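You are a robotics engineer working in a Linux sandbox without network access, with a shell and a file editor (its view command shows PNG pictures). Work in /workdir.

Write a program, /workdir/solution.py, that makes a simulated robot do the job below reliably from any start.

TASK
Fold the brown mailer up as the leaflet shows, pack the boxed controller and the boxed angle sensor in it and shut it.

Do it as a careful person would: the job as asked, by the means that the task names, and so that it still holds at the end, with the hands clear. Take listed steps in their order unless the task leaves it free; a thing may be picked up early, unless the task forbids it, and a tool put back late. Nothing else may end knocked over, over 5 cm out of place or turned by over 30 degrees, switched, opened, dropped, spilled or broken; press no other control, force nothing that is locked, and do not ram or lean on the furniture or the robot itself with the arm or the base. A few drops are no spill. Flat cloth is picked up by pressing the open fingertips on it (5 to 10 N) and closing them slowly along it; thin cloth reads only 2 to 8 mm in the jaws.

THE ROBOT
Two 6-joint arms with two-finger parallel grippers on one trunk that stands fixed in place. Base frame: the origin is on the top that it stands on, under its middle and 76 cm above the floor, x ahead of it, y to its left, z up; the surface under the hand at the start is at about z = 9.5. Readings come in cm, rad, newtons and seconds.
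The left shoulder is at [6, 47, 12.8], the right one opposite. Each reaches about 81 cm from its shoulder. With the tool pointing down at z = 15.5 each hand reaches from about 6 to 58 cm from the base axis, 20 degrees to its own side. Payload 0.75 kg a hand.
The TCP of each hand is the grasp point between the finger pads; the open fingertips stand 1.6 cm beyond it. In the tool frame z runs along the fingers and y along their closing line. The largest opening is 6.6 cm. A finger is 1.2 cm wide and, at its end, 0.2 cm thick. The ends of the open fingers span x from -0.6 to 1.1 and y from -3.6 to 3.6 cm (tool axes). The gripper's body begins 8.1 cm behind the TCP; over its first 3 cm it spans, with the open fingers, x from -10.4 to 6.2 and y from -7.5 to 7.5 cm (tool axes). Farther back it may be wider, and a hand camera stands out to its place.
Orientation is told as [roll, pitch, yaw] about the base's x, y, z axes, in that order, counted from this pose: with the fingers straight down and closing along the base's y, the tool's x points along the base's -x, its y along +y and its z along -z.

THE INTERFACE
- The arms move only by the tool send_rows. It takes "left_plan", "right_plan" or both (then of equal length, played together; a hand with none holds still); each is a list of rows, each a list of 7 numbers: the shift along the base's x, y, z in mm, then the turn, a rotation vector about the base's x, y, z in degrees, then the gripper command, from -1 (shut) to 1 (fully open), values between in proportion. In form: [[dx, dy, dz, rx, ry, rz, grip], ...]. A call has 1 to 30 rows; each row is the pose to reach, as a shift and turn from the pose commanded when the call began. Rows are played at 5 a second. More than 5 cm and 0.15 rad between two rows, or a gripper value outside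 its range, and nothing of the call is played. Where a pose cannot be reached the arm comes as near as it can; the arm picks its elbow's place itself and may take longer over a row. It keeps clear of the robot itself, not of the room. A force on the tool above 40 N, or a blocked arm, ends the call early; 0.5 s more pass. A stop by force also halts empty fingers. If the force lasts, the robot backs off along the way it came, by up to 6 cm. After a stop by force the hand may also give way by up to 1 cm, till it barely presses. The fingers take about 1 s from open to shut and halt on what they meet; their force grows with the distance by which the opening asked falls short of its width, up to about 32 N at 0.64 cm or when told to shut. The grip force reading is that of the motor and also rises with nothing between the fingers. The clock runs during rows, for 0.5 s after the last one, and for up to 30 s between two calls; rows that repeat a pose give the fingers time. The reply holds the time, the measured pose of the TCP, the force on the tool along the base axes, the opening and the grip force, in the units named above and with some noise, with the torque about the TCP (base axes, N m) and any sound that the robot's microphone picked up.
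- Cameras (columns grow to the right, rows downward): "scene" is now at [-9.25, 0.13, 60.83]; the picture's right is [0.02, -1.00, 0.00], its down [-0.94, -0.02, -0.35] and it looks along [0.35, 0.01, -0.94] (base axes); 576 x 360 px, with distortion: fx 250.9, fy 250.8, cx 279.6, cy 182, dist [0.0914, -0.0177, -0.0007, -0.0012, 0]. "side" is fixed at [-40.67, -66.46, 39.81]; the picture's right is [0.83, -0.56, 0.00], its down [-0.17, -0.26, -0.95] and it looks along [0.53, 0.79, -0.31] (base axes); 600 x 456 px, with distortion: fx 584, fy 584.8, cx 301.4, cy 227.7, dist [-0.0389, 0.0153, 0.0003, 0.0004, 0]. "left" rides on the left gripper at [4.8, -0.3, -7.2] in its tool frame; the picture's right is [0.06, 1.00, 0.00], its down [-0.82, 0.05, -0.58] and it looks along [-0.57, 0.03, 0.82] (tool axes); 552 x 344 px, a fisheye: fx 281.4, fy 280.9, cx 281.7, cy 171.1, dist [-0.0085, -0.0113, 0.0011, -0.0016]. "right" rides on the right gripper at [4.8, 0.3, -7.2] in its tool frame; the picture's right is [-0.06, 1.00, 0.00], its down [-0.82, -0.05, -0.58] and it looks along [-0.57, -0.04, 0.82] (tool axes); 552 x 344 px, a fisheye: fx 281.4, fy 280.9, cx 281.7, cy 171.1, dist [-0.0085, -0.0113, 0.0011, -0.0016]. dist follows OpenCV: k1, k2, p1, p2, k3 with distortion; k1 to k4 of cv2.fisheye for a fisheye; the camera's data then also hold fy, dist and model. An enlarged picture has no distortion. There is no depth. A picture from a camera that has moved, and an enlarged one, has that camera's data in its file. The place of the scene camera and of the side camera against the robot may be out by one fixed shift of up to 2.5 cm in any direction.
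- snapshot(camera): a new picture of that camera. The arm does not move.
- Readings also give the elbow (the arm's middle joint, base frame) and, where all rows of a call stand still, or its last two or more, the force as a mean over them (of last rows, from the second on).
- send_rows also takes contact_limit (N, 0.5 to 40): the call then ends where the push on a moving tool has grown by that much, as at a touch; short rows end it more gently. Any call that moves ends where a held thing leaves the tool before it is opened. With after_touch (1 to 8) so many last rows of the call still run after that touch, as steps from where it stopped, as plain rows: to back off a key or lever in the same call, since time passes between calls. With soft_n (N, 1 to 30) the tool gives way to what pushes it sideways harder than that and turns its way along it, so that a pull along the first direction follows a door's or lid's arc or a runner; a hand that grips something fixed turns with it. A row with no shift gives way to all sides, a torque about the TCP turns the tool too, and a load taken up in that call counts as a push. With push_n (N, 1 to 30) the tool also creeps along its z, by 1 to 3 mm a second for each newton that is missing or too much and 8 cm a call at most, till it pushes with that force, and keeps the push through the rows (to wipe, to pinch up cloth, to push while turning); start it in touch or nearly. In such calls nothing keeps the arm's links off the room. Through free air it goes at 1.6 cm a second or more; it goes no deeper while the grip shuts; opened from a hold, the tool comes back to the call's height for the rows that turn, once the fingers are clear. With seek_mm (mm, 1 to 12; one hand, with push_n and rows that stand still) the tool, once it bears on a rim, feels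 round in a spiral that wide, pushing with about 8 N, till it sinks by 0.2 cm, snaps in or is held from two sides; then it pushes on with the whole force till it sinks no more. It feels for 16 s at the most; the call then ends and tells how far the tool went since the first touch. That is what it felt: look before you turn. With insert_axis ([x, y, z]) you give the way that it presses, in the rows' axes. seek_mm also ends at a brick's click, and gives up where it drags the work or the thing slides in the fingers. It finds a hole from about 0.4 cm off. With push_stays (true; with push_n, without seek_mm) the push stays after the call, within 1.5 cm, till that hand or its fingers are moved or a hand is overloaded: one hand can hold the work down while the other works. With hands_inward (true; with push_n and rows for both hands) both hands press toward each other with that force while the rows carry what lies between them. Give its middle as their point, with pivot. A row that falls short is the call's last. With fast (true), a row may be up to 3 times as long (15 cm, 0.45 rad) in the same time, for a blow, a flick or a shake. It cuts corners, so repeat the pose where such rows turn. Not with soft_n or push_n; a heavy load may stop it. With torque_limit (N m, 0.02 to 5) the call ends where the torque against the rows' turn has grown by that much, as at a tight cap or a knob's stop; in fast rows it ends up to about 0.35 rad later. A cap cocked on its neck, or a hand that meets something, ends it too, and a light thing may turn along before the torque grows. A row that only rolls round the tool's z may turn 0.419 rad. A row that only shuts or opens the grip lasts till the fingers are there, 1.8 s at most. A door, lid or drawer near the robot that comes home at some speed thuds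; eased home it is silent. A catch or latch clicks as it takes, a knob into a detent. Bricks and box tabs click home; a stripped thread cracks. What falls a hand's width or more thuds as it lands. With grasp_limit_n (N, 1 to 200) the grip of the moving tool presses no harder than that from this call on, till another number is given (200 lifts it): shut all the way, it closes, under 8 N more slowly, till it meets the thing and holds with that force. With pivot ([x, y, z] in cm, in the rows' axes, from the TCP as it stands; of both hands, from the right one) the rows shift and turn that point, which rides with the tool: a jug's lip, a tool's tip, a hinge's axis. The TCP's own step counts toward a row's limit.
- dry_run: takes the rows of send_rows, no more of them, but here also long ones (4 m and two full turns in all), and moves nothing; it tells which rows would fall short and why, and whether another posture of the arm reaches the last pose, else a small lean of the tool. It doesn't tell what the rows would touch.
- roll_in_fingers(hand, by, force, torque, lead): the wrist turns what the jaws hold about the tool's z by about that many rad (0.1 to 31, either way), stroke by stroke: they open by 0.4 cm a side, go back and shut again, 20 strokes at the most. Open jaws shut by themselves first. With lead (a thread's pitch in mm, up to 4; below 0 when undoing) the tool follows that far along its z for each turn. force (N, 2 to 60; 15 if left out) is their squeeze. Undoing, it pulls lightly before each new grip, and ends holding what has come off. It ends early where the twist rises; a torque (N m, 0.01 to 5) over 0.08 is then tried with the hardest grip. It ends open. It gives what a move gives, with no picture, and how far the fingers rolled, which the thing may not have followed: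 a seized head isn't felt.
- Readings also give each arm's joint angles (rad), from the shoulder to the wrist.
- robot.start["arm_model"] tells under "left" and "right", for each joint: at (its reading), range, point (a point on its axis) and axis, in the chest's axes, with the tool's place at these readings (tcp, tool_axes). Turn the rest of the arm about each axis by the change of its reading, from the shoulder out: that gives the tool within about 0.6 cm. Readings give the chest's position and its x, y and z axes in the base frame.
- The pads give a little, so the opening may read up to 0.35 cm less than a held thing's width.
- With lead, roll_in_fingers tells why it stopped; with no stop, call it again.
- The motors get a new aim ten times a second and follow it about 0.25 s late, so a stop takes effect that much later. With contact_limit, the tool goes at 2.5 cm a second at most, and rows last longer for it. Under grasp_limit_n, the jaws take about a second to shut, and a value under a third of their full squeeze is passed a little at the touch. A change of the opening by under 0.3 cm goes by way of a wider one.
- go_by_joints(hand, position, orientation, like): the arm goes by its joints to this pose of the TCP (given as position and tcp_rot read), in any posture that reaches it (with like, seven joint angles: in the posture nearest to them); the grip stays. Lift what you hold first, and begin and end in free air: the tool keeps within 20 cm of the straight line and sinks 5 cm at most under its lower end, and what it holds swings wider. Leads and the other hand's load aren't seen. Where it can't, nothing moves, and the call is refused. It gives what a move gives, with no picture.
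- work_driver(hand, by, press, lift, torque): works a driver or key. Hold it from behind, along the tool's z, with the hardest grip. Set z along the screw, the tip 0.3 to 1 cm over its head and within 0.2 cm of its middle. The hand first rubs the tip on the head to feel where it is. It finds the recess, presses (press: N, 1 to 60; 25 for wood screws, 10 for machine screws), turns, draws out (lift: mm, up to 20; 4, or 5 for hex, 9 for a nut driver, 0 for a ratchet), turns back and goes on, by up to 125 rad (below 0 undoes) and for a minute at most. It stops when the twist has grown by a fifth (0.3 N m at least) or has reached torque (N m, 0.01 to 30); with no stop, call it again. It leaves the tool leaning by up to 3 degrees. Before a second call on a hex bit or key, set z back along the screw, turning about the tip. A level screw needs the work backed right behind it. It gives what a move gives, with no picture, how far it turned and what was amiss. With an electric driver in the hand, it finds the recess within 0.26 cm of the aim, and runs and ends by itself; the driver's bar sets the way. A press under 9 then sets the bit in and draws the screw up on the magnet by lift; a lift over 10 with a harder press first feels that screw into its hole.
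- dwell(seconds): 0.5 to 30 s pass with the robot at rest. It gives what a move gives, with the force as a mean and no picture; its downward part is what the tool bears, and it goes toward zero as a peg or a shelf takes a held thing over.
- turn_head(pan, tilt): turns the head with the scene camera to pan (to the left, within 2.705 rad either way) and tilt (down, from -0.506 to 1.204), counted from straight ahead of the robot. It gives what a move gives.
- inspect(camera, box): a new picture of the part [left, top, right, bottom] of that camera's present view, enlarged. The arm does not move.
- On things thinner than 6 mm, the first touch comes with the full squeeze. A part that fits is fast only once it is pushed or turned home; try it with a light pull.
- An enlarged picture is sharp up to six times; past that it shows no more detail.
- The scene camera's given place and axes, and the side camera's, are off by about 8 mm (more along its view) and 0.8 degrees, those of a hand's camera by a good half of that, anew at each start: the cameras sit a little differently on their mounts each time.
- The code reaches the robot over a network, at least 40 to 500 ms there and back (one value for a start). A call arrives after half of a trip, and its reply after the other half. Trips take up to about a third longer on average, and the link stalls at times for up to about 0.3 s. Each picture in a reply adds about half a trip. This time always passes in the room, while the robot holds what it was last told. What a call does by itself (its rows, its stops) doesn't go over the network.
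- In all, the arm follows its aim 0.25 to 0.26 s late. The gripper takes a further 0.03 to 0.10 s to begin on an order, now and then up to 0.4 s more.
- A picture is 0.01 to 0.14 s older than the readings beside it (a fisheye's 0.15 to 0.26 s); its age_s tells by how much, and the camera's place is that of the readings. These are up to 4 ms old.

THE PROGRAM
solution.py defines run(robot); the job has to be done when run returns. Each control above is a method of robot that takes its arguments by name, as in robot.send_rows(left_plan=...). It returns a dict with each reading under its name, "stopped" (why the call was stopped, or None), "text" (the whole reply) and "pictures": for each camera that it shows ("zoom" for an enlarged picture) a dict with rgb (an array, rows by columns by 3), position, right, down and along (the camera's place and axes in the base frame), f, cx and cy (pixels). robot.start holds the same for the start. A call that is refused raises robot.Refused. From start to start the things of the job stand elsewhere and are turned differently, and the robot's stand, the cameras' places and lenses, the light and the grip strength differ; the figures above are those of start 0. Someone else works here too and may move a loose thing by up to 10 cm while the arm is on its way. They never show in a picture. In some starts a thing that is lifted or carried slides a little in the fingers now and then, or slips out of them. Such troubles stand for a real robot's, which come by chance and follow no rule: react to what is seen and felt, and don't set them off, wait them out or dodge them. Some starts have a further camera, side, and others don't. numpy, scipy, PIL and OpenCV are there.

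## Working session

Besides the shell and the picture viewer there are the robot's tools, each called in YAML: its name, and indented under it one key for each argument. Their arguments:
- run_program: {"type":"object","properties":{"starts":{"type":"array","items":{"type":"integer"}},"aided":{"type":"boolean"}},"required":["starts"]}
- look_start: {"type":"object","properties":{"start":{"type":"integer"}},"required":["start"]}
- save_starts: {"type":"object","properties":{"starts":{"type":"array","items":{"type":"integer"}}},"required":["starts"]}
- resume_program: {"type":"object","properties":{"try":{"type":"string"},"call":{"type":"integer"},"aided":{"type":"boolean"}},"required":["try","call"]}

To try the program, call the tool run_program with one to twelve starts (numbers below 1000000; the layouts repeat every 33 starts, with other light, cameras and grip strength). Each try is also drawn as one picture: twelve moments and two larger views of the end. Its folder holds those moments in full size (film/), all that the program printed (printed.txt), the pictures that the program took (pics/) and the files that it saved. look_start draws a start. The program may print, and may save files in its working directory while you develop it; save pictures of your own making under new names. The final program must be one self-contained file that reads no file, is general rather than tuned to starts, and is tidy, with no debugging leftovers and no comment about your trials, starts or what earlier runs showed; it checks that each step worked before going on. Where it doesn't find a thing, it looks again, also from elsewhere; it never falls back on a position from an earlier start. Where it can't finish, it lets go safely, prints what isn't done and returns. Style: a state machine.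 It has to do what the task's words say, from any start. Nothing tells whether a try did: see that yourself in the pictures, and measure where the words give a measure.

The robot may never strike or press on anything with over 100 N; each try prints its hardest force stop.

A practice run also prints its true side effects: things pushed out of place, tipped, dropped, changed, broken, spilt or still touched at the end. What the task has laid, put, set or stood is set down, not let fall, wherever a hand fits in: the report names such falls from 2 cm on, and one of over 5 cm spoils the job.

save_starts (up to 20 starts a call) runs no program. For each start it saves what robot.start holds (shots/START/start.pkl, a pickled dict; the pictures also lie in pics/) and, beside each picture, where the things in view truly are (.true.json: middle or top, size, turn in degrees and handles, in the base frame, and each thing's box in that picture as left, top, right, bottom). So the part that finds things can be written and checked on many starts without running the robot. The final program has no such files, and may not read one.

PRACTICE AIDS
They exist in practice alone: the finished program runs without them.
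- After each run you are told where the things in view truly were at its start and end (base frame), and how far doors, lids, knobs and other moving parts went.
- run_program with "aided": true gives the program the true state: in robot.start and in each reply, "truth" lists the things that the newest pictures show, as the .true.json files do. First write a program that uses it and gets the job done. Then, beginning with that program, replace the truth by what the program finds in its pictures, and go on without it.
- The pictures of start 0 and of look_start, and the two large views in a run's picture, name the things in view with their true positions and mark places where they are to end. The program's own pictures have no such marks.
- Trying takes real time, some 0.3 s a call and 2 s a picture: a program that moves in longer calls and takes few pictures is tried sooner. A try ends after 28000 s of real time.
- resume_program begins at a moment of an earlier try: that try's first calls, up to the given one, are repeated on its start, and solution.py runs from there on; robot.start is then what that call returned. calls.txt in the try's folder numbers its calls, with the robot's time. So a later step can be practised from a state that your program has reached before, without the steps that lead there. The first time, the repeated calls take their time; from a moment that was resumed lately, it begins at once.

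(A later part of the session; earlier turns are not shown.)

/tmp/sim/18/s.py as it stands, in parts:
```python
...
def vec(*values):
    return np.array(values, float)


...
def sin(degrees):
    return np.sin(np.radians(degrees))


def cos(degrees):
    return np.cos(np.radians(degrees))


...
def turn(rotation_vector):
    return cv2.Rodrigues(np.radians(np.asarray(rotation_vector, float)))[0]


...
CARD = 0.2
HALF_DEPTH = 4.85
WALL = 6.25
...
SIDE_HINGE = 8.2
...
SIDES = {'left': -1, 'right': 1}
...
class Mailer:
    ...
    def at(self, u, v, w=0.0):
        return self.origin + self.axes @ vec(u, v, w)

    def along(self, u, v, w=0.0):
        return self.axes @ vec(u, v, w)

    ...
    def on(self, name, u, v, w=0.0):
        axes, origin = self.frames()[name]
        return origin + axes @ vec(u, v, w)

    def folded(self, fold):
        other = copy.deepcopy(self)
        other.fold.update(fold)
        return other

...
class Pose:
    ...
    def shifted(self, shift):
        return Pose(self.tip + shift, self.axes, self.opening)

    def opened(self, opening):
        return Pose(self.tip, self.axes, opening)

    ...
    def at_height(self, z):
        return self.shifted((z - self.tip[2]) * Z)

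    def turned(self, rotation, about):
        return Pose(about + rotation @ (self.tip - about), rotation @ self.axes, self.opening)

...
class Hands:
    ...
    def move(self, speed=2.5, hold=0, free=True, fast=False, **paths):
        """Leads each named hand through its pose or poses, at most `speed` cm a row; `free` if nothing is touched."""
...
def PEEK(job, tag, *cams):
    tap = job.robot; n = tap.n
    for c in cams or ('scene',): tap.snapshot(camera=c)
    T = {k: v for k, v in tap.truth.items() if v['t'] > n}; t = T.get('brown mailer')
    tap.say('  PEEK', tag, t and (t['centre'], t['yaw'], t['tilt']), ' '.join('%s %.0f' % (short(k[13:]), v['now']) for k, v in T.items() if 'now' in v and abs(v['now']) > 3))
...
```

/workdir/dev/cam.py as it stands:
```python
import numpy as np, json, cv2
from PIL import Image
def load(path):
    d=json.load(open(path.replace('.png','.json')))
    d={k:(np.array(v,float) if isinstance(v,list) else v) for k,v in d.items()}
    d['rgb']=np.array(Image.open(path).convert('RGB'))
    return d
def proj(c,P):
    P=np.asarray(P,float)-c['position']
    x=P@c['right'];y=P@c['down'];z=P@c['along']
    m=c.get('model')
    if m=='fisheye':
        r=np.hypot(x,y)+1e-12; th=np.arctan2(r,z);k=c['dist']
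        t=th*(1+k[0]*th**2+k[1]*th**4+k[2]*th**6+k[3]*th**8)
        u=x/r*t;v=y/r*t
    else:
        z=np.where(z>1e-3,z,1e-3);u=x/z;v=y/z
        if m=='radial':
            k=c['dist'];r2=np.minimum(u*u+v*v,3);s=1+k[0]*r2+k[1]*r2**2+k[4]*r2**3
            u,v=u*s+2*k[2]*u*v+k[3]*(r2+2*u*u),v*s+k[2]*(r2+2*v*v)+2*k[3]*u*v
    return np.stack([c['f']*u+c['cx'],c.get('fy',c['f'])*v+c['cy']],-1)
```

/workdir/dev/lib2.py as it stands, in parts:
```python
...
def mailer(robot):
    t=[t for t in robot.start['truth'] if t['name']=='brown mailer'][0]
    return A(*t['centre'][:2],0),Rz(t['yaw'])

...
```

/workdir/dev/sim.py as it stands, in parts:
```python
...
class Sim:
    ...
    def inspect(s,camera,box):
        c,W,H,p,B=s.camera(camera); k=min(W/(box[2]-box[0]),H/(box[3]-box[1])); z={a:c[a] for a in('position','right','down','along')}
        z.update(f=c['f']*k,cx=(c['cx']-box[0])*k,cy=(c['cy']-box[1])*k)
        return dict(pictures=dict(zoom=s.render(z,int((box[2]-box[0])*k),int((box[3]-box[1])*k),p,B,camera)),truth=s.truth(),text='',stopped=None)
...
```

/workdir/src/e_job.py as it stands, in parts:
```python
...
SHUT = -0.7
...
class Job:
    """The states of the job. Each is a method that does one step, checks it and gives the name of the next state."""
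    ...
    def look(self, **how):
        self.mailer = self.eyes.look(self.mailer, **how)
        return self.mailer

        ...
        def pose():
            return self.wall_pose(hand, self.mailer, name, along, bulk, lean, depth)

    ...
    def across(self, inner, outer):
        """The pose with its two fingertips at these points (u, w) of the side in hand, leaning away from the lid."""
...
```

```bash
cd /workdir && cat src/b_vision.py && cat dev/sim.py
```

```text
# ---------------------------------------------------------------- pictures

DARK = np.log(85)


class View:
    """A picture with its camera's lens and place."""

    def __init__(self, picture):
        self.position = np.array(picture['position'], float)
        self.axes = Rotation.from_matrix(np.array([picture[k] for k in ('right', 'down', 'along')], float).T).as_matrix()
        self.focal = vec(picture['f'], picture.get('fy', picture['f']))
        self.centre = vec(picture['cx'], picture['cy'])
        self.fisheye = picture.get('model') == 'fisheye'
        self.dist = np.array(picture.get('dist', np.zeros(5)), float)
        self.rgb = np.asarray(picture['rgb'])
        self.size = vec(*self.rgb.shape[1::-1])
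        red, _, blue = np.moveaxis(np.log(cv2.GaussianBlur(self.rgb.astype(np.float32), (0, 0), 0.6) + 10), 2, 0)
        self.layers = np.dstack([red - blue, blue, red])

    def project(self, points):
        local = (points - self.position) @ self.axes
        k = self.dist
        if self.fisheye:
            radius = np.hypot(local[..., 0], local[..., 1]) + 1e-9
            angle = np.minimum(np.arctan2(radius, local[..., 2]), 1.4)
            flat = local[..., :2] * (angle * np.polyval([*k[::-1], 1], angle ** 2) / radius)[..., None]
        else:
            flat = local[..., :2] / np.maximum(local[..., 2:], 1e-3)
            x, y = flat[..., 0], flat[..., 1]
            r2 = np.minimum(x * x + y * y, 3)
            scale = np.polyval([k[4], k[1], k[0], 1], r2)
            flat = np.stack([x * scale + 2 * k[2] * x * y + k[3] * (r2 + 2 * x * x),
                             y * scale + 2 * k[3] * x * y + k[2] * (r2 + 2 * y * y)], -1)
        return flat * self.focal + self.centre

    def inside(self, pixels, margin=2):
        return ((pixels > margin) & (pixels < self.size - 1 - margin)).all(-1)

    def sample(self, pixels):
        """Warmth (log red over blue), log blue and log red at a grid of pixels."""
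        return cv2.remap(self.layers, pixels.astype(np.float32), None, cv2.INTER_LINEAR, borderMode=cv2.BORDER_REPLICATE)

    def moved(self, shift, rotation_vector, about=None):
        other = copy.copy(self)
        about = self.position if about is None else about
        rotation = turn(rotation_vector)
        other.position, other.axes = about + shift + rotation @ (self.position - about), rotation @ self.axes
        return other


def make_edges(spacing=0.35):
    """Points along the rim of each panel, with the rim's direction, its outward normal and whether it is a crease."""
    rows = []
    for index, (name, (parent, pivot, axis, outline)) in enumerate(PANELS.items()):
        corners = np.array(outline, float)
        hinges = [(vec(*p), vec(*a), np.array(o) @ vec(*a)) for n, (up, p, a, o) in PANELS.items() if up == name]
        for a, b in zip(corners, np.roll(corners, -1, 0)):
            tangent = unit(b - a)
            normal = vec(tangent[1], -tangent[0])
            normal *= np.sign(normal @ (a - corners.mean(0)))
            if parent and abs(tangent @ axis) > 0.999 and abs((a - pivot) @ normal) < 1e-6:
                continue
            count = max(1, round(np.linalg.norm(b - a) / spacing))
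            for t in (np.arange(count) + 0.5) / count:
                p = a + t * (b - a)
                crease = any(abs(tangent @ d) > 0.999 and abs((p - q) @ normal) < 1e-6 and span.min() < p @ d < span.max()
                             for q, d, span in hinges)
                if name != 'front wall' or abs(p[0]) > 1.3:
                    rows.append((index, *p, 0, *tangent, 0, *normal, 0, crease))
    rows = np.array(rows)
    return rows[:, 0].astype(int), rows[:, 1:4], rows[:, 4:7], rows[:, 7:10], rows[:, 10] > 0


def make_bounds():
    """For each panel, the lines that bound it, as rows (a, b, c) with a u + b v + c < 0 inside."""
    bounds = []
    for _, _, _, outline in PANELS.values():
        corners = np.array(outline, float)
        normals = unit(np.roll(corners, -1, 0) - corners) @ [[0, -1], [1, 0]]
        normals *= np.sign(((corners - corners.mean(0)) * normals).sum(1))[:, None]
        bounds.append(np.c_[normals, -(normals * corners).sum(1)])
    return bounds


EDGE_PANEL, EDGE_POINT, EDGE_TANGENT, EDGE_NORMAL, EDGE_CREASE = make_edges()
BOUNDS = make_bounds()


def stacked_frames(mailer):
    frames = mailer.frames()
    return np.array([frames[n][0] for n in NAMES]), np.array([frames[n][1] for n in NAMES])


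def apply(axes, vectors):
    return np.einsum('nij,nj->ni', axes, vectors)


def first_hit(frames, eye, points):
    """How far along each line from the eye (0) through a point (1) the first card lies; infinite if none does."""
    nearest = np.full(len(points), np.inf)
    for axes, origin, bounds in zip(*frames, BOUNDS):
        start, ray = (eye - origin) @ axes, (points - eye) @ axes
        t = -start[2] / np.where(abs(ray[:, 2]) < 1e-9, 1e-9, ray[:, 2])
        hit = ((start[:2] + t[:, None] * ray[:, :2]) @ bounds[:, :2].T + bounds[:, 2]).max(1) < 0.02
        nearest = np.where(hit & (t > 0) & (t < nearest), t, nearest)
    return nearest


class Outline:
    """The mailer's edges that a view should show, and where the picture has them."""

    def __init__(self, mailer, view, reach):
        frames = stacked_frames(mailer)
        axes = frames[0][EDGE_PANEL]
        points = apply(axes, EDGE_POINT) + frames[1][EDGE_PANEL]
        tangent, normal = apply(axes, EDGE_TANGENT), apply(axes, EDGE_NORMAL)
        distance = np.linalg.norm(points - view.position, axis=1)
        ray = (points - view.position) / distance[:, None]
        across = unit(np.cross(ray, tangent))
        across *= np.where((across * normal).sum(1) < 0, -1, 1)[:, None]
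        seen = (1 - first_hit(frames, view.position, points)) * distance < 0.3
        seen &= view.inside(view.project(points)) & (abs((ray * tangent).sum(1)) < 0.9)
        clear = np.ones(len(points), bool)
        for gap in (0.12, 0.3, 0.55):
            clear &= np.isinf(first_hit(frames, view.position, points + gap * across))
        keep = seen & clear
        self.panel = EDGE_PANEL[keep]
        face = np.sign((axes[:, :, 2] * across).sum(1))[:, None]
        self.local = (EDGE_POINT + face * CARD / 2 * Z)[keep]
        points = self.points(frames)
        pixels = view.project(points)
        step = (view.project(points + 0.05 * across[keep]) - pixels) / 0.05
        self.normal = unit(view.project(points + 0.05 * tangent[keep]) - pixels) @ [[0, -1], [1, 0]]
        self.normal *= np.sign((self.normal * step).sum(1))[:, None]
        self.scale = (self.normal * step).sum(1)
        self.target, self.weight, self.plain = pixels, np.zeros(len(pixels)), np.zeros(len(pixels))
        if len(pixels):
            self.search(view, pixels, reach)

    def points(self, frames):
        return apply(frames[0][self.panel], self.local) + frames[1][self.panel]

    def search(self, view, pixels, reach):
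        """Finds the step from warm card to a paler, greyer ground along each edge's normal."""
        pitch = np.maximum(0.6, 0.06 * self.scale)
        count = int(np.ceil((reach * self.scale / pitch).max())) + 6
        steps = np.arange(-count, count + 1)
        grid = pixels[:, None] + (pitch[:, None] * steps)[..., None] * self.normal[:, None]
        warmth, blue, red = np.moveaxis(view.sample(grid), 2, 0)

        def mean(values, first, last):
            return sum(np.roll(values, -k, 1) for k in range(first, last + 1)) / (last - first + 1)

        offset = pitch[:, None] * steps / self.scale[:, None]
        score = np.minimum(mean(warmth, -5, -2) - mean(warmth, 2, 5), 0.45)
        score *= (mean(blue, 2, 5) > mean(blue, -5, -2) - 0.15) & (abs(steps) < count - 5) & view.inside(grid, 4)
        slope = np.roll(blue - warmth, -1, 1) - np.roll(blue - warmth, 1, 1)
        merit = (score > 0.22) * (score + 0.4 * np.clip(slope, 0, 0.6)) * np.maximum(0, 1 - 0.5 * (offset / reach) ** 2)
        rows, best = np.arange(len(pixels))[:, None], merit.argmax(1)[:, None]
        around = np.clip(best + np.arange(-2, 5), 0, 2 * count)
        rise = np.roll(np.exp(blue), -1, 1) - np.roll(np.exp(blue), 1, 1)
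        pull = np.maximum(rise[rows, around], 1) ** 2
        found = (steps[around] * pull).sum(1) / pull.sum(1)
        self.target = pixels + (pitch * found)[:, None] * self.normal
        self.weight = (merit[rows, best][:, 0] > 0.15) * 1.0
        self.plain = np.maximum(self.weight, np.minimum(red[:, count - 5], red[:, count + 5]) > DARK)

    def misfit(self, frames, view):
        """How far (cm) each edge lies from where the picture has it."""
        return ((view.project(self.points(frames)) - self.target) * self.normal).sum(1) / self.scale


def fit(build, spread, reaches=(1.6, 1.0, 0.6, 0.4, 0.3, 0.3)):
    """Finds the changes x, expected within `spread`, for which the mailer and the views of build(x) agree best.

    Gives x, its covariance, the number of edge points that agree and their share of those in plain view."""
    spread = np.array(spread, float)
    x = np.zeros(len(spread))
    for reach in reaches:
        mailer, views = build(x)
        outlines = [Outline(mailer, view, reach) for view in views]

        def misfit(x):
            mailer, views = build(x)
            frames = stacked_frames(mailer)
            return np.concatenate([o.misfit(frames, v) for o, v in zip(outlines, views)])

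        error = misfit(x)
        slopes = np.array([(misfit(x + 0.01 * d) - error) / 0.01 for d in np.eye(len(x))]).T
        found = np.concatenate([o.weight for o in outlines])
        step = np.zeros(len(x))
        for width in (1.0, 0.5, 0.35, 0.25):
            weight = found / (1 + ((error + slopes @ step) / (width * reach)) ** 2) ** 2 / 0.15 ** 2
            normal = (slopes.T * weight) @ slopes + np.diag(spread ** -2)
            step = -np.linalg.solve(normal, (slopes.T * weight) @ error + x / spread ** 2)
        x = x + step
    agree = int((found * (abs(error + slopes @ step) < 0.12)).sum())
    return x, np.linalg.inv(normal), agree, agree / max(1, sum(o.plain.sum() for o in outlines))


def search(mailer, view, shift, swing):
    """The mailer, moved by up to `shift` and turned by up to `swing` to where it covers most card in a whole view."""
    warmth, _, red = np.moveaxis(view.layers, 2, 0)
    warmth = warmth - np.median(warmth[red > DARK])
    card = np.where((warmth > 0.25) & (warmth < 1.1), 1, np.where(red > DARK, -1, 0)).astype(np.float32)
    card = cv2.GaussianBlur(card, (0, 0), 1.5)
    frames, outline = stacked_frames(mailer), ~EDGE_CREASE & (np.arange(len(EDGE_CREASE)) % 4 == 0)
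    points = (apply(frames[0][EDGE_PANEL], EDGE_POINT - 0.9 * EDGE_NORMAL) + frames[1][EDGE_PANEL])[outline]
    steps = np.arange(-shift, shift + 0.1, 1.0)
    shifts = np.array([(x, y, 0) for x in steps for y in steps])
    best = (-np.inf,)
    for angle in np.arange(-swing, swing + 0.1, 5):
        pixels = view.project((points - mailer.origin) @ turn(angle * Z).T + mailer.origin + shifts[:, None])
        scores = cv2.remap(card, pixels.astype(np.float32), None, cv2.INTER_LINEAR).mean(1)
        best = max(best, (scores.max() - 1e-4 * abs(angle), angle, scores.argmax()))
    found = Mailer(mailer.origin + shifts[best[2]], mailer.yaw + best[1])
    return found.folded(mailer.fold)


def finger_outline():
    """Points and directions along the silhouette of the open fingertips, in the tool's axes."""
    lines = (((1.45, 4.6, -1), (0.92, 3.45, 1.64)), ((0.92, 3.3, 1.64), (-0.08, 3.3, 1.65)), ((-0.08, 3.3, 1.65), (-0.54, 3.3, -1)))
    rows = [(vec(1, s, 1) * (vec(*a) + t * (vec(*b) - a)), s * vec(1, s, 1) * unit(vec(*b) - a))
            for s in (1, -1) for a, b in lines for t in np.linspace(0.15, 0.85, 9)]
    return np.array([r[0] for r in rows]), np.array([r[1] for r in rows])


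def mount_shift(view, tcp, axes):
    """How far (tool axes) a hand's camera sits from its given place, told from its own fingers; None if unclear."""
    local, tangent = finger_outline()
    shift = np.zeros(3)

    def pixels(shift):
        return view.project(tcp + (local - shift) @ axes.T)

    for reach in (36, 24, 12, 6, 4):
        here = pixels(shift)
        normal = unit(pixels(shift - 0.05 * tangent) - here) @ [[0, 1], [-1, 0]]
        normal *= np.sign(normal[12, 0] * (view.centre[0] - here[12, 0]))
        steps = np.arange(-reach - 4, reach + 5)
        red = view.sample(here[:, None] + steps[:, None] * normal[:, None])[..., 2]
        rise = sum(np.roll(red, -k, 1) - np.roll(red, k, 1) for k in (1, 2, 3)) / 3
        merit = np.minimum(rise, 0.8) * (np.roll(red, 3, 1) < DARK + 0.2) * (abs(steps) <= reach) * (1 - 0.4 * (steps / reach) ** 2)
        rows, around = np.arange(len(here))[:, None], np.clip(merit.argmax(1)[:, None] + np.arange(-3, 4), 0, len(steps) - 1)
        pull = np.maximum((np.roll(np.exp(red), -1, 1) - np.roll(np.exp(red), 1, 1))[rows, around], 1) ** 2
        offset, clear = (steps[around] * pull).sum(1) / pull.sum(1), merit.max(1) > 0.3

        def misfit(shift):
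            return np.r_[clear * (((pixels(shift) - here) * normal).sum(1) - offset), shift / 0.4]

        shift = least_squares(misfit, shift, loss='cauchy', f_scale=reach / 4).x
    return shift if (clear & (abs(misfit(shift)[:-3]) < 2)).mean() > 0.75 else None


def table_edge(view):
    """The x of the table's near edge: the line along y at which the picture steps most to a brighter grey."""
    x, y = np.meshgrid(np.arange(-20, -2, 0.1), np.r_[-34:-8:0.5, 8:34:0.5])
    warmth, _, red = np.moveaxis(view.sample(view.project(np.stack([x, y, 0 * x], -1))), 2, 0)
    rise = abs(red[:, 8:] - red[:, :-8]) * (abs(warmth[:, 8:] - warmth[:, :-8]) < 0.15)
    return float(x[0, 4 + np.median(rise, 0).argmax()])

"""local replica: python3 dev/sim.py START [START...] runs solution.py, writes /tmp/sim/*.png"""
import sys,pickle,os,json,glob,time,itertools,copy
import numpy as np,mujoco,cv2
from scipy.spatial import ConvexHull
from scipy.spatial.transform import Rotation as Rot
sys.path.insert(0,'/workdir/dev')
from geo import *
exec(open('/workdir/dev/lib0.py').read().split('class Bot')[0]); exec(open('/workdir/dev/kin.py').read())
from cam import proj
EDGES=dict(enumerate([-7.8,-8.6,-8.8,-7.8,-7.4,-12.8,-7,-7.6,-6.8,-8.6,-12.2,-9.2,-12.2,-12.4,-8.2,-14.2,-8.2,-9,-10.6,-12.2,-9.2,-8.6,-8.6,-6.8,-7.2,-7.2,-8.6,-12.2,-8.6,-7.8,-8.6,-8.4,-7.2])); MY=1.2; LAY={11:(26,7),20:(26,7),24:(26,7),32:(26,7),15:(22,3),5:(23,-2),10:(23,-2),12:(23,-2),13:(23,-2),19:(23,-2),27:(23,-2)}
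def S(a): return ' '.join('%.6g'%x for x in np.ravel(a))
def box(x,y,z): return np.array(list(itertools.product(x,y,z)),float)
def finger(s):
    return np.array([(c+x*w,s*y,z+.02) for z,c,w,ys in ((0,.42,.5,(0,.17)),(-2.62,.45,1.0,(0,1.3)),(-3.7,.4,1.5,(.3,1.9)),(-5.8,.3,2.4,(.48,2.5)),(-8.7,0,2.0,(.7,2.65))) for y in ys for x in(-1,1)])
HAND={'rail':np.r_[box((-2.1,2.1),(-7.5,7.5),(-8.7,-11.5)),box((-3.3,3.3),(-2,2),(-11,-11.5))],'eye':box((2,6.2),(-.8,.8),(-8.7,-10.7)),
< truncated lines 278-355 >
...ant=0.0165*(s.g[h]+1)-(0.007 if s.g[h]<-0.99 else 0); cur=d.ctrl[k+6] if d.time>0 else want
                d.ctrl[k+6:k+8]=max(cur+np.clip(want-cur,-.0007,.0007),now-(3 if d.eq_active[m.equality('w'+h).id] else s.lim[h])/5000); s.weld(h,want,now)
            for j in range(2):
                mujoco.mj_step(m,d,4); s.crease()
            for h in SH: s.Ff[h]=0.7*s.Ff[h]+0.3*s.force1(h)
            if i%5: continue
            a=s.angles()
            for sd in('left','right'):
                t=a[sd+' outer wall']+a[sd+' wall top']+a[sd+' inner wall']
                if t>250:
                    b=d.body(sd+' inner wall'); tip=b.xpos+b.xmat.reshape(3,3)@A(.0603*SG[sd],0,0); f=d.body('floor'); l=f.xmat.reshape(3,3).T@(tip-f.xpos); e=SG[sd]*.0763-l[0]
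                    if abs(e)<.0015 and sd not in s.locked: s.locked.add(sd); s.sound='a click'
                    if sd in s.locked:
                        for k,v in((' outer wall',90),(' wall top',90),(' inner wall',90)): jt=m.joint(sd+k); jt.range[:]=np.radians([v-.7,v+.7])
                        for k in('front wall','back wall'): m.joint(k).range[0]=max(m.joint(k).range[0],np.radians(min(84.5,a[k]+1)))
            G=d.contact.geom; D=d.contact.dist
            for j in np.nonzero(s.watch[G[:,0],G[:,1]])[0]:
                k=(s.gn[G[j,0]],s.gn[G[j,1]]); E=s.hits.setdefault(k,[])
                if not E or d.time-E[-1][2]>1.5: E.append([9,d.time,0])
                E[-1][0]=min(E[-1][0],D[j]*100); E[-1][2]=d.time
    def watched(s,a,b):
        isr=lambda x:x.split()[0] in SH and x not in s.names
        if not(isr(a) or isr(b)) or (isr(a) and isr(b) and a.split()[0]==b.split()[0]): return False
        if ('finger' in a or 'finger' in b) and not(isr(a) and isr(b)) and not any(x.startswith(('post','lbase','shelf','leaf')) for x in(a,b)): return False
        return not('left upper' in(a,b) and 'lbase2' in(a,b))
    def angles(s): return dict(zip(s.names,np.degrees(s.d.qpos[s.hq]).round(1)))
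    def truth(s):
        o=[]
        for nm,b in(('brown mailer','floor'),('boxed controller',)*2,('boxed angle sensor',)*2):
            B=s.d.body(b); R=B.xmat.reshape(3,3)
            o.append(dict(name=nm,centre=(B.xpos*100).round(1).tolist(),yaw=round(float(np.degrees(np.arctan2(R[1,0],R[0,0]))),1),tilt=round(float(np.degrees(np.arccos(min(1,R[2,2])))))))
        return o+[dict(name='brown mailer '+k,now=float(v)) for k,v in s.angles().items()]
    def force(s,h): return s.Ff[h]
    def weld(s,h,want,now):
        m,d=s.m,s.d; e=m.equality('w'+h).id
        if want>now-.001+(.0005 if d.eq_active[e] else 0) : d.eq_active[e]=0; return
        if d.eq_active[e] or now>(.0042 if want<0 and s.locked else .0017): return
        N=[{s.gn[a],s.gn[b]} for (a,b),x in zip(d.contact.geom,d.contact.dist) if x<0]
        for k in s.names:
            if any({k,h+f} in N and ({k,h+g} in N or 'outer' in k and k.split()[0] in s.locked and {k.replace('outer','inner'),h+g} in N) for f,g in((' finger1',' finger-1'),(' finger-1',' finger1'))):
                a,b=d.body(h),d.body(k); Ra,Rb=a.xmat.reshape(3,3),b.xmat.reshape(3,3); p=a.xpos-.008*Ra[:,2]
                if abs(Rb[:,2]@Ra[:,1])<.997: continue
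                m.eq_obj2id[e]=b.id; m.eq_data[e,:3]=Rb.T@(p-b.xpos); m.eq_data[e,3:6]=Ra.T@(p-a.xpos); m.eq_data[e,6:10]=np.roll(Rot.from_matrix(Ra.T@Rb).as_quat(),1); d.eq_active[e]=1
    def pinch(s,h):
        if s.d.eq_active[s.m.equality('w'+h).id]: return True
        N=[(s.gn[a],s.gn[b]) for (a,b),x in zip(s.d.contact.geom,s.d.contact.dist) if x<0]
        return all(any(h+f in p and (p[0] in s.names or p[1] in s.names) for p in N) for f in(' finger1',' finger-1'))
    def force1(s,h):
        m,d=s.m,s.d; F=np.zeros(3); f=np.zeros(6)
        G=d.contact.geom; sg=s.own[h][G[:,1]]*1.-s.own[h][G[:,0]]
        for i in np.nonzero(sg)[0]: mujoco.mj_contactForce(m,d,i,f); F+=sg[i]*d.contact.frame[i].reshape(3,3).T@f[:3]
        return F
    def out(s,stop=None,text=''):
        r=s.r; r['time_s']=round(s.d.time,2); r['stopped']=stop; r['text']=text+s.sound; s.sound=''; r['truth']=s.truth()
        for h in SH:
            q=s.d.qpos[s.aq[h]]-s.zero[h]; p,R=fk(h,q); F=s.force(h); s.peak=max(s.peak,np.linalg.norm(F))
            r[h+'_position']=p.round(2).tolist(); r[h+'_tcp_rot']=Rot.from_matrix(R@R0).as_euler('xyz').tolist(); r[h+'_joint angles']=np.insert(q,2,0).tolist()
            r[h+'_ft_force']=F.round(1).tolist(); r[h+'_torque']=[0,0,0]; r[h+'_grip_width']=round(200*s.d.qpos[s.m.joint(h+'f1').qposadr[0]],2); r[h+'_grip_width']=round(r[h+'_grip_width']+0.2*(r[h+'_grip_width']<.13 and s.pinch(h)),2); r[h+'_finger_force']=round(abs(s.d.actuator_force[s.ac[h]+6]),1)
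        return dict(r)
    def go_by_joints(s,hand,position,orientation,like=None):
        p,R=np.array(position),Rot.from_euler('xyz',orientation).as_matrix()@R0; s.cmd[hand]=(p,R)
        q=ik(hand,p,R,s.qc[hand] if like is None else np.delete(like,2)); s.step(0.3+np.abs(q-s.qc[hand]).max()/1.5,{hand:q}); s.step(0.5); return s.out()
    def send_rows(s,left_plan=None,right_plan=None,grasp_limit_n=None,push_n=None,fast=False,**k):
        P={h:np.array(pl,float) for h,pl in(('left',left_plan),('right',right_plan)) if pl is not None}; c0=dict(s.cmd)
        for h,a in P.items():
            if grasp_limit_n: s.lim[h]=min(32,grasp_limit_n)
            a=np.r_[np.zeros((1,7)),a]; Rs=[rv(np.radians(x[3:6])) for x in a]
            if len(a)>31 or np.linalg.norm(np.diff(a[:,:3],axis=0),axis=1).max()>(150 if fast else 50) or max(np.linalg.norm(logR(x@y.T)) for x,y in zip(Rs,Rs[1:]))>(.45 if fast else .15): raise s.Refused('row too long')
        stop=None; creep={h:0 for h in P}
        for i in range(len(next(iter(P.values())))):
            to={}
            for h,a in P.items():
                z=s.cmd[h][1][:,2]
                if push_n: f=-s.force(h)@z; creep[h]+=0.3 if f<0.3 else np.clip(0.02*(push_n+2-f),-.15,.15)
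                s.cmd[h]=(c0[h][0]+a[i,:3]/10+creep[h]*z,rv(np.radians(a[i,3:6]))@c0[h][1]); to[h]=ik(h,*s.cmd[h],s.qc[h]); s.g[h]=a[i,6]
            s.step(max(0.2,max(np.abs(to[h]-s.qc[h]).max() for h in to)/2),to); s.snap()
            if max(np.linalg.norm(s.force(h)) for h in SH)>45:
                stop='force'
                for h in P: s.qc[h]=s.d.qpos[s.aq[h]]-s.zero[h]; s.cmd[h]=fk(h,s.qc[h])
                break
        s.step(0.5); s.snap(); return s.out(stop)
    def snap(s):
        B=s.d.body('floor'); R=B.xmat.reshape(3,3); cs=sorted({'/'.join(ab(s.gn[g]) for g in G) for G,x in zip(s.d.contact.geom,s.d.contact.dist) if x<0 and 'table' not in (s.gn[G[0]],s.gn[G[1]])})
        s.frames.append((s.d.time,s.d.geom_xpos.copy(),s.d.geom_xmat.copy(),dict(o=B.xpos*100,yaw=np.degrees(np.arctan2(R[1,0],R[0,0])),tilt=np.degrees(np.arccos(min(1,R[2,2]))),a={ab(k):v for k,v in s.angles().items()},tip={h:(s.d.body(h).xpos+s.d.body(h).xmat.reshape(3,3)@A(.004,0,0)-B.xpos)@R*100 for h in SH},F={h:s.Ff[h]@R for h in SH},c=cs)))
    def turn_head(s,**k): s.step(0.5); return s.out()
    def dwell(s,seconds): s.step(min(seconds,1)); return s.out()
    def camera(s,name):
        c={k:v for k,v in s.start['pictures'][name].items() if k!='rgb'}; H,W=s.start['pictures'][name]['rgb'].shape[:2]; sh,ro=s.mount[name]
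        if name=='scene': p,B=c['position'],np.stack([c['right'],c['down'],c['along']],1); return c,W,H,p+sh,B@ro
        mp=A(4.8,.3*SG[name],-7.2); mB=Rot.from_matrix([[-.06*SG[name],-.8167,-.574],[.9982,-.049*SG[name],-.0345*SG[name]],[0,-.575,.818]]).as_matrix(); q=s.d.qpos[s.aq[name]]
        p,R=fk(name,q-s.zero[name]); c['position']=p+R@mp; c['right'],c['down'],c['along']=(R@mB).T; p,R=fk(name,q)
        return c,W,H,p+R@(mp+sh),R@mB@ro
    def render(s,c,W,H,p,B,name):
        u,v=np.meshgrid((np.arange(W)-c['cx'])/c['f'],(np.arange(H)-c['cy'])/c.get('fy',c['f'])); k=c.get('dist')
        if c.get('model')=='fisheye':
            r=np.hypot(u,v)+1e-9; t=r.copy()
            for i in range(5): t=r/np.polyval([*k[::-1],1],np.minimum(t,1.4)**2)
            D=np.stack([u/r*np.sin(t),v/r*np.sin(t),np.cos(t)],-1)
        else:
            if k is not None: u,v=cv2.undistortPoints(np.stack([u,v],-1).reshape(-1,1,2),np.eye(3),np.array(k)).reshape(H,W,2).transpose(2,0,1)
            D=np.stack([u,v,1+0*u],-1)
        D=(D@B.T).astype(np.float32); Zb=np.where(D[...,2]<-.01,-p[2]/np.minimum(D[...,2],-.01),1e3); on=(p[0]+Zb*D[...,0]>EDGES[s.n])&(Zb<500)
        im=np.where(on[...,None],A(182,176,168),A(135,130,124)); Zb=np.where(on,Zb,1e3); cc=dict(c,position=p,right=B[:,0],down=B[:,1],along=B[:,2])
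        for g,(V,F,E) in s.hull.items():
            nm=s.gn[g]
            if nm in(name+' eye',name+' rail'): continue
            R=s.d.geom_xmat[g].reshape(3,3); o=s.d.geom_xpos[g]*100; Q=V@R.T*100+o; z=(Q-p)@B[:,2]
            if z.max()<.3: continue
            x0,y0,x1,y1=0,0,W,H
            if z.min()>.3:
                uv=proj(cc,np.r_[Q,(Q[F[:,0]]+Q[F[:,1]])/2,(Q[F[:,1]]+Q[F[:,2]])/2,(Q[F[:,0]]+Q[F[:,2]])/2]); x0,y0=np.maximum(uv.min(0).astype(int)-8,0); x1,y1=np.minimum(uv.max(0).astype(int)+9,[W,H])
            elif nm not in s.names+['floor'] and 'finger' not in nm: continue
            if x1<=x0 or y1<=y0: continue
            E=np.unique(E.round(5),axis=0); N=(E[:,:3]@R.T).astype(np.float32); dd=(N@(p-o)+E[:,3]*100).astype(np.float32); den=D[y0:y1,x0:x1]@N.T; t=-dd/np.where(den==0,1e-9,den)
            te=np.where(den<0,t,-1e9); i=te.argmax(-1); te=te.max(-1); k=(te<np.where(den>0,t,1e9).min(-1))&(te>0)&(te<Zb[y0:y1,x0:x1])
            card=nm in s.names or nm=='floor'; col=A(172,132,90) if card else 200*s.m.geom_rgba[g,:3] if 'boxed' in nm else A(190,188,180) if nm in('leaflet','shelf') else A(45,44,42)
            sh=(0.72+0.28*N[:,2]+0.08*N[:,0])*(np.where(np.abs(N@s.d.xmat[s.m.geom_bodyid[g]].reshape(3,3)[:,2])<.5,.45,1) if card else 1)
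            Zb[y0:y1,x0:x1][k]=te[k]; im[y0:y1,x0:x1][k]=sh[i[k]][:,None]*col
        return dict(c,rgb=np.clip(cv2.GaussianBlur(im,(0,0),.7)+s.rng.normal(0,1.5,im.shape),0,255).astype(np.uint8))
    def snapshot(s,camera): return dict(pictures={camera:s.render(*s.camera(camera),camera)},truth=s.truth(),text='',stopped=None)
    def inspect(s,camera,box):
        c,W,H,p,B=s.camera(camera); k=min(W/(box[2]-box[0]),H/(box[3]-box[1])); z={a:c[a] for a in('position','right','down','along')}
        z.update(f=c['f']*k,cx=(c['cx']-box[0])*k,cy=(c['cy']-box[1])*k)
        return dict(pictures=dict(zoom=s.render(z,int((box[2]-box[0])*k),int((box[3]-box[1])*k),p,B,camera)),truth=s.truth(),text='',stopped=None)
    def draw(s,fr,az=-150,el=35,at=(6,17,6),scale=7.5,size=(360,300),bare=0):
        t,X,M=fr[:3]; a,e=np.radians([az,el]); al=-A(np.cos(e)*np.cos(a),np.cos(e)*np.sin(a),np.sin(e)); ri=np.cross(al,[0,0,1]); ri/=np.linalg.norm(ri); dn=np.cross(al,ri); B=np.stack([ri,dn,al],1)
        W,H=size; im=np.full((H,W,3),225,np.uint8); Z=np.full((H,W),1e9); ID=np.zeros((H,W),int); yy,xx=np.mgrid[:H,:W]
        for g,(V,F,E) in s.hull.items():
            nm=s.m.geom(g).name
            if nm in('shelf','leaflet','lbase2','shelfleg') or nm.split()[-1] in('upper','fore')+('post','postclamp','rail','d405','motor','wrist','roll','eye')*bare: continue
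            R=M[g].reshape(3,3); P=((V@R.T+X[g])*100-at)@B*scale+[W/2,H/2,0]; N=E[:,:3]@R.T
            for f,n in zip(F,N):
                nb=n@B
                if nb[2]>-0.02: continue
                p=P[f]; x0,y0=np.maximum(p[:,:2].min(0).astype(int),0); x1,y1=np.minimum(p[:,:2].max(0).astype(int)+2,[W,H])
                if x1<=x0 or y1<=y0: continue
                mk=np.zeros((y1-y0,x1-x0),np.uint8); cv2.fillConvexPoly(mk,((p[:,:2]-[x0,y0])*16).astype(np.int32),1,8,4)
                z=np.clip(p[0,2]-(nb[0]*(xx[y0:y1,x0:x1]-p[0,0])+nb[1]*(yy[y0:y1,x0:x1]-p[0,1]))/nb[2],p[:,2].min(),p[:,2].max()); k=(mk>0)&(z<Z[y0:y1,x0:x1])
                col=s.m.geom_rgba[g,:3]*(A(1.2,1.2,2) if nm.startswith('left') and nm not in s.names else A(2,1.2,1.2) if nm.startswith('right') and nm not in s.names else 1)
                Z[y0:y1,x0:x1][k]=z[k]; ID[y0:y1,x0:x1][k]=g; im[y0:y1,x0:x1][k]=np.clip(255*col*(0.75+0.45*n@A(-.3,-.45,.84)),0,255)
        im[1:,1:][(ID[1:,1:]!=ID[:-1,1:])|(ID[1:,1:]!=ID[1:,:-1])]=40
        cv2.putText(im,'%.1f'%t,(4,16),0,0.5,(200,0,0)); return im
    def film(s,times,name='/tmp/m.png',cols=4,views=(dict(),)):
        T=np.array([f[0] for f in s.frames]); ims=[s.draw(s.frames[np.abs(T-t).argmin()],**v) for t in times for v in views]
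        while len(ims)%cols: ims.append(ims[0]*0)
        cv2.imwrite(name,np.vstack([np.hstack(ims[i:i+cols]) for i in range(0,len(ims),cols)])[...,::-1])
    def report(s):
        print('start',s.n,'t %.0f'%s.d.time,'peak %.0f'%s.peak,s.truth()[0],' '.join('%s %.0f'%(''.join(w[0] for w in k.split()).upper()+'i'*('wing' in k),v) for k,v in s.angles().items() if abs(v)>2),s.locked)
        for k,v in s.hits.items(): print('  near','/'.join(k),'; '.join('%.1f @%.0f-%.0f'%tuple(e) for e in v))
def play(n,stop=None,resume=None,state=None,X=None,pre=None,**k):
    """resume: name of a state reached in the last replica run of this start (its last occurrence, or name:index)"""
    from build import build
    D='/tmp/sim/%d'%n; os.makedirs(D,exist_ok=True); os.chdir(D); build(STOP=stop,STATE=state,OUT=D+'/s.py',X=X); G={}; exec(compile(open(D+'/s.py').read(),D+'/s.py','exec'),G); s=Sim(n,**k); s.kept=[]
    if resume:
        K=pickle.load(open('kept.pkl','rb')); nm,_,j=resume.partition(':'); i=[i for i,x in enumerate(K) if x[1]==nm][int(j or -1)]; s.kept=K[:i]; s.restore(K[i][2]); G['RESUME']=lambda r:D+'/state.pkl'
    if pre: pre(s,G)
    s.t0=s.d.time; G['run'](s); pickle.dump(s.kept,open('kept.pkl','wb')); s.report(); return s
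def _keep(s,t,name):
    m,d=s.m,s.d; s.kept.append((t,name,copy.deepcopy((d.time,d.qpos,d.qvel,d.ctrl,m.qpos_spring,m.jnt_stiffness,m.jnt_range,s.cmd,s.g,s.qc,s.qp,s.lim,s.locked,d.eq_active,m.eq_data,m.eq_obj2id))))
def _restore(s,k):
    m,d=s.m,s.d; d.time,d.qpos[:],d.qvel[:],d.ctrl[:],m.qpos_spring[:],m.jnt_stiffness[:],m.jnt_range[:],s.cmd,s.g,s.qc,s.qp,s.lim,s.locked,d.eq_active[:],m.eq_data[:],m.eq_obj2id[:]=copy.deepcopy(k); mujoco.mj_forward(m,d); s.start=dict(s.out(),pictures=s.start['pictures'])
Sim.keep=_keep; Sim.restore=_restore
if __name__=='__main__':
    kw=dict(a.split('=') for a in sys.argv[1:] if '=' in a); view={k:eval(kw.pop(k)) for k in('az','el','at','scale') if k in kw}; T=kw.pop('t',None)
    for k in('seed','err'):
        if k in kw: kw[k]=eval(kw[k])
    for n in [a for a in sys.argv[1:] if '=' not in a]:
        t=time.time(); s=play(int(n),**kw); print(''.join(l[:190]+'\n' for l in open('log.txt').read().splitlines() if l.strip(' ~^') and not l.startswith(('    ','  File')) and 'Traceback' not in l and 'resumed' not in l),end=''); s.film(np.linspace(*(eval(T) if T else (s.t0,s.d.time)),13)[1:],views=(view,)); pickle.dump((s.frames),open('frames.pkl','wb')); print('%.0f s'%(time.time()-t))
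```

```bash
mkdir -p /workdir/xp && cd /workdir && cat > xp/x1.py <<'EOF'
def roll_side(self):
        side, s = self.side, SIDES[self.side]
        def finger(outer, top, inner, reach=18.4):
            fold = {f'{side} outer wall': outer, f'{side} wall top': top, f'{side} inner wall': inner}
            local = (self.mailer.folded(fold).on(f'{side} inner wall', s * reach, 0, -0.2) - self.mailer.origin) @ self.mailer.axes
            return vec(s * local[0], local[2])
        def push(outer, top, inner, tilt, opening):
            point = finger(outer, top, inner)
            return self.across(point, point + opening * vec(cos(tilt), -sin(tilt)))
        def straddle(inner, reach, height):
            return self.across(finger(90, 90, inner, reach), (SIDE_HINGE + 0.15, height))
        def pinch(u, w):
            return self.across((u, w), (SIDE_HINGE + 0.15, w + 0.08 * (SIDE_HINGE + 0.15 - u)))
        hinge = self.mailer.at(0, -HALF_DEPTH)
        upright = turn((self.mailer.fold['front wall'] - 90) * self.mailer.along(1, 0))
        self.hands.move(speed=0.5, free=False, right=self.hands['right'].aim.turned(upright, hinge - 1.1 * Z))
        self.mailer = self.mailer.folded({'front wall': 90})
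        self.look()
        start = push(25, 0, 0, 45, 0.3)
        self.hands.move(left=[start.shifted(self.mailer.along(s * 5, 0, 1.5)), start])
        path = [push(angle, 0, 0, 45, 0.3) for angle in (40, 55, 70, 82)]
        path += [push(92, 5, 5, 45, 1.5), push(92, 30, 6, 45, 3), push(92, 55, 7, 42, 4.5), push(92, 80, 8, 36, 5.6)]
        self.hands.move(speed=1, free=False, left=path + [straddle(10, 18.4, 3.2)])
        PEEK(self, 'straddle', 'scene', 'left')
        self.hands.move(speed=1, free=False, left=[straddle(25, 19, 3), straddle(40, 19.6, 2.4), straddle(55, 20, 1.7)])
        PEEK(self, 's55', 'scene', 'left')
        path = [pinch(*point) for point in ((5.2, 1.4), (5.8, 1.4), (6.3, 1.6), (6.8, 1.8), (7.3, 1.9), (7.7, 1.9))]
        self.hands.move(speed=1, free=False, hold=3, left=path + [path[-1].opened(SHUT)])
        SHOW('squeezed')
        PEEK(self, 'squeezed', 'scene', 'left')
        arm = self.hands['left']
        held = arm.pose.opened(SHUT)
        top = held.at_height(CARD / 2 + WALL + 0.1)
        over = top.shifted(1.5 * Z)
        self.hands.move(speed=1.5, free=False, left=[arm.aim.opened(1.3), held.opened(3)])
        PEEK(self, 'opened', 'scene', 'left')
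        self.hands.move(speed=1.5, free=False, left=[over.opened(3)])
        PEEK(self, 'risen', 'scene', 'left')
        self.robot.inspect(camera='scene', box=[120, 130, 260, 260])
        self.hands.move(hold=2, left=over)
        for depth in (0.35, 0.6):
            self.hands.move(speed=0.5, free=False, hold=1, left=top.shifted(-depth * Z))
            SHOW('pressed', 'left')
            PEEK(self, 'pressed', 'scene', 'left')
        self.hands.move(free=False, left=over)
        PEEK(self, 'off', 'scene', 'left')
        return 'done'
Job.roll_side = roll_side
EOF
cat dev/build.py; python3 dev/build.py RESUME=046_start18 X=xp/x1.py; sed -n 120,128p runs/046_start18/calls.txt | cut -c1-150
```

```text
"""build.py [final] [STOP=state] [RESUME=run] [STATE=state] [OUT=path] [X=extra file]"""
import sys,glob
def build(final=False,STOP=None,RESUME=None,STATE=None,OUT='/workdir/solution.py',X=None):
    s='\n'.join(open(f).read() for f in sorted(glob.glob('/workdir/src/*.py')))
    if final: s=''.join(l for l in s.splitlines(True) if not l.strip().startswith(('SAY(','SHOW(')))
    else: s+=open('/workdir/dev/devtail.py').read()+'STOP=%r; RESUME=%r; STATE=%r\n'%(STOP,RESUME,STATE)+(open(X).read() if X else '')
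    open(OUT,'w').write(s)
if __name__=='__main__': build('final' in sys.argv,**dict(a.split('=') for a in sys.argv[1:] if '=' in a))
120 255.2 s send_rows
121 260.2 s send_rows
122 262.7 s send_rows
123 262.9 s snapshot
124 263.3 s inspect
125 265.3 s send_rows
126 265.5 s inspect
127 268.3 s send_rows
128 273.5 s send_rows
```

resume_program:
  try: "046_start18"
  call: 124
  aided: true

```text
start 18: the program ran to its end; ended at 295 s after 29 calls; force stops 0; side effects: mailer front is still touched; mailer left inner is still touched; picture: runs/047_start18/film.png
truly, at the start (base frame, cm): brown mailer middle [10.4, 21.0, 0.1], turned -68.0 degrees; boxed controller middle [8.6, -22.5, 1.4], turned -96.0 degrees; brown mailer inside top [10.8, 21.2, 0.3], turned -68.0 degrees; boxed angle sensor middle [-0.1, -21.6, 1.4], turned -96.0 degrees; red battery lead middle [34.3, -5.0, 12.0]; red crocodile clip middle [40.9, -7.8, 20.3], turned -85.0 degrees; lead battery middle [44.3, -8.1, 14.9], turned -85.0 degrees; brown mailer right inner wall middle [17.2, 4.3, 0.1], turned to -0.0 degrees (shut 90.0, open 0.0); red motor switch middle [28.8, -21.0, 11.8], turned to 12.0 degrees (shut -12.0, open 12.0); brown mailer right wall top middle [15.9, 7.3, 0.1], turned to -0.0 degrees (shut 90.0, open 0.0); black switch box middle [28.8, -21.0, 10.5], turned -90.0 degrees; brown mailer right back ear middle [21.4, 14.7, 0.1], turned to 0.0 degrees (shut 90.0, open 0.0); brown mailer right lid wing middle [28.7, 18.1, 0.1], turned to 0.0 degrees (shut 90.0, open 0.0); grey usb cable middle [49.0, -1.1, 4.1]; brown mailer right outer wall middle [14.6, 10.5, 0.1], turned to -0.0 degrees (shut 90.0, open 0.0); black battery lead middle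 [40.1, -22.7, 13.5]
truly, at the end (base frame, cm): brown mailer middle [9.9, 18.9, 0.1], turned -16.0 degrees; boxed controller middle [8.6, -22.5, 1.4], turned -96.0 degrees; brown mailer inside top [10.0, 19.3, 0.3], turned -16.0 degrees; boxed angle sensor middle [-0.1, -21.6, 1.4], turned -96.0 degrees; brown mailer left inner wall middle [0.7, 21.6, 6.7], turned to 68.4 degrees (shut 90.0, open 0.0); brown mailer right front ear middle [18.1, 11.3, 3.1], turned to 0.0 degrees (shut 90.0, open 0.0); brown mailer left wall top middle [-1.9, 22.4, 5.1], turned to 37.1 degrees (shut 90.0, open 0.0); brown mailer left front ear middle [1.3, 18.5, 3.1], turned to 84.9 degrees (shut 90.0, open 0.0); brown mailer front wall middle [8.5, 14.1, 3.2], turned to 88.4 degrees (shut 90.0, open 0.0); brown mailer left back ear middle [2.8, 24.5, 3.4], turned to 77.3 degrees (shut 90.0, open 0.0); brown mailer left outer wall middle [0.0, 21.8, 2.5], turned to 49.0 degrees (shut 90.0, open 0.0); brown mailer left lid wing middle [2.7, 28.2, 10.9], turned to 0.5 degrees (shut 90.0, open 0.0); brown mailer right outer wall middle [20.8, 15.7, 0.2], turned to 0.5 degrees (shut 90.0, open 0.0); brown mailer lid middle [11.8, 25.5, 10.9], turned to -0.2 degrees (shut 90.0, open 0.0); brown mailer right wall top middle [24.0, 14.7, 0.2], turned to -0.0 degrees (shut 90.0, open 0.0); brown mailer back wall middle [11.4, 24.1, 3.2], turned to 79.3 degrees (shut 90.0, open 0.0)
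truly, parts that move: brown mailer right inner wall turns from 90 (shut) to 0 (open) degrees: -0 at the start, -0 to -0 on the way, 0 at the end; red motor switch turns from -12 (shut) to 12 (open) degrees: 12 at the start, 12 to 12 on the way, 12 at the end; brown mailer right wall top turns from 90 (shut) to 0 (open) degrees: -0 at the start, -0 to -0 on the way, -0 at the end; brown mailer right back ear turns from 90 (shut) to 0 (open) degrees: 0 at the start, -48.6 to 0.1 on the way, -18.2 at the end; brown mailer right lid wing turns from 90 (shut) to 0 (open) degrees: 0 at the start, 0 to 0.1 on the way, 0.1 at the end; brown mailer right outer wall turns from 90 (shut) to 0 (open) degrees: -0 at the start, -0 to 0.5 on the way, 0.5 at the end; brown mailer right front ear turns from 90 (shut) to 0 (open) degrees: -0 at the start, -0 to -0 on the way, 0 at the end; brown mailer back wall turns from 90 (shut) to 0 (open) degrees: -0 at the start, -0 to 157.2 on the way, 79.3 at the end
```

```bash
cd /workdir && cat runs/047_start18/log.txt | cut -c1-220; ls runs/047_start18/pics | head -50; cat dev/mont.py
```

```text
260 #0 TEXT ['2.37 times; it has an f, cx and cy of its own']
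260 #124 resumed 262.7 roll_side
260 #124 STATE roll_side
262 #126   look 263 0.89 at [ 9.24 18.79  0.1 ] yaw -15.7 err [-0.76 -0.11  0.  ] 1.3 tilt 0 FW 90/88 BW 77/78 LFE 82 LBE 83 LOW 34/30 RBE -24/-18
270 #130   PEEK straddle ([10.4, 18.9, 0.1], -17.0, 0) FW 88 LIW 43 LWT 62 RBE -18 BW 78 LOW 90 LFE 90 LBE 90
273 #133   PEEK s55 ([10.3, 18.9, 0.1], -17.0, 0) FW 88 LIW 75 LWT 74 RBE -18 BW 78 LOW 89 LFE 89 LBE 89
282 #134   squeezed l tip [ 1.62 21.    2.05] err [0.15 0.23 0.02] rot [2.14 0.62 1.63] F [ 1.9 -3.6 -3.3] w 0.78
282 #134   squeezed r tip [13.47 12.39  4.08] err [-0.11  0.68  1.  ] rot [1.73 0.53 0.33] F [-0.3  2.3  8.9] w 0.16
282 #136   PEEK squeezed ([9.9, 18.9, 0.2], -17.0, 0) FW 88 LIW 111 LWT 69 RBE -18 BW 79 LOW 90 LFE 90 LBE 90
284 #139   PEEK opened ([9.9, 18.9, 0.2], -17.0, 0) FW 88 LIW 104 LWT 63 RBE -18 BW 79 LOW 89 LFE 89 LBE 89
286 #142   PEEK risen ([9.9, 18.9, 0.2], -16.0, 0) FW 88 LIW 68 LWT 40 RBE -18 BW 79 LOW 56 LFE 86 LBE 79
291 #145   pressed l tip [ 1.62 21.11  6.8 ] err [0.  0.1 0.7] rot [1.14 1.02 1.71] F [ 1.6  3.5 35.5] w 0.0
291 #147   PEEK pressed ([9.9, 18.9, 0.1], -17.0, 0) FW 88 LIW 79 LWT 37 RBE -18 BW 79 LOW 49 LFE 85 LBE 77
293 #148   pressed l tip [ 1.58 21.1   6.78] err [-0.04  0.1   0.93] rot [1.06 1.16 1.85] F [ 1.2  6.2 39.3] w 0.0
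293 #150   PEEK pressed ([9.9, 18.9, 0.1], -16.0, 0) FW 88 LIW 80 LWT 36 BW 79 LOW 49 LFE 85 LBE 77
294 #153   PEEK off ([9.9, 18.9, 0.1], -16.0, 0) FW 88 LIW 68 LWT 37 BW 79 LOW 49 LFE 85 LBE 77
294 #153 END done cpu 65
155_zoom.json
155_zoom.png
157_zoom.json
157_zoom.png
161_scene.json
161_scene.png
162_left.json
162_left.png
164_scene.json
164_scene.png
165_left.json
165_left.png
167_scene.json
167_scene.png
168_left.json
168_left.png
170_scene.json
170_scene.png
171_left.json
171_left.png
173_scene.json
173_scene.png
174_left.json
174_left.png
175_zoom.json
175_zoom.png
178_scene.json
178_scene.png
179_left.json
179_left.png
181_scene.json
181_scene.png
182_left.json
182_left.png
184_scene.json
184_scene.png
185_left.json
185_left.png
import sys,glob
from PIL import Image, ImageDraw
def mont(files,cols,out,w=None):
    ims=[Image.open(f).convert('RGB') for f in files]
    if w: ims=[m.resize((w,int(m.size[1]*w/m.size[0])),Image.LANCZOS) for m in ims]
    W=max(m.size[0] for m in ims);H=max(m.size[1] for m in ims)
    M=Image.new('RGB',(W*cols,H*((len(ims)+cols-1)//cols)))
    for i,m in enumerate(ims):
        ImageDraw.Draw(m).text((3,3),files[i].split('/')[-1],fill=(255,0,0))
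        M.paste(m,((i%cols)*W,(i//cols)*H))
    M.save(out)
if __name__=='__main__':
    mont(sys.argv[3:],int(sys.argv[1]),'/tmp/m.png',int(sys.argv[2]) or None)
```

```bash
cd /workdir/runs/047_start18/pics && python3 ../../../dev/mont.py 2 552 162_left.png 165_left.png 168_left.png 171_left.png
```

```text
(no output)
```

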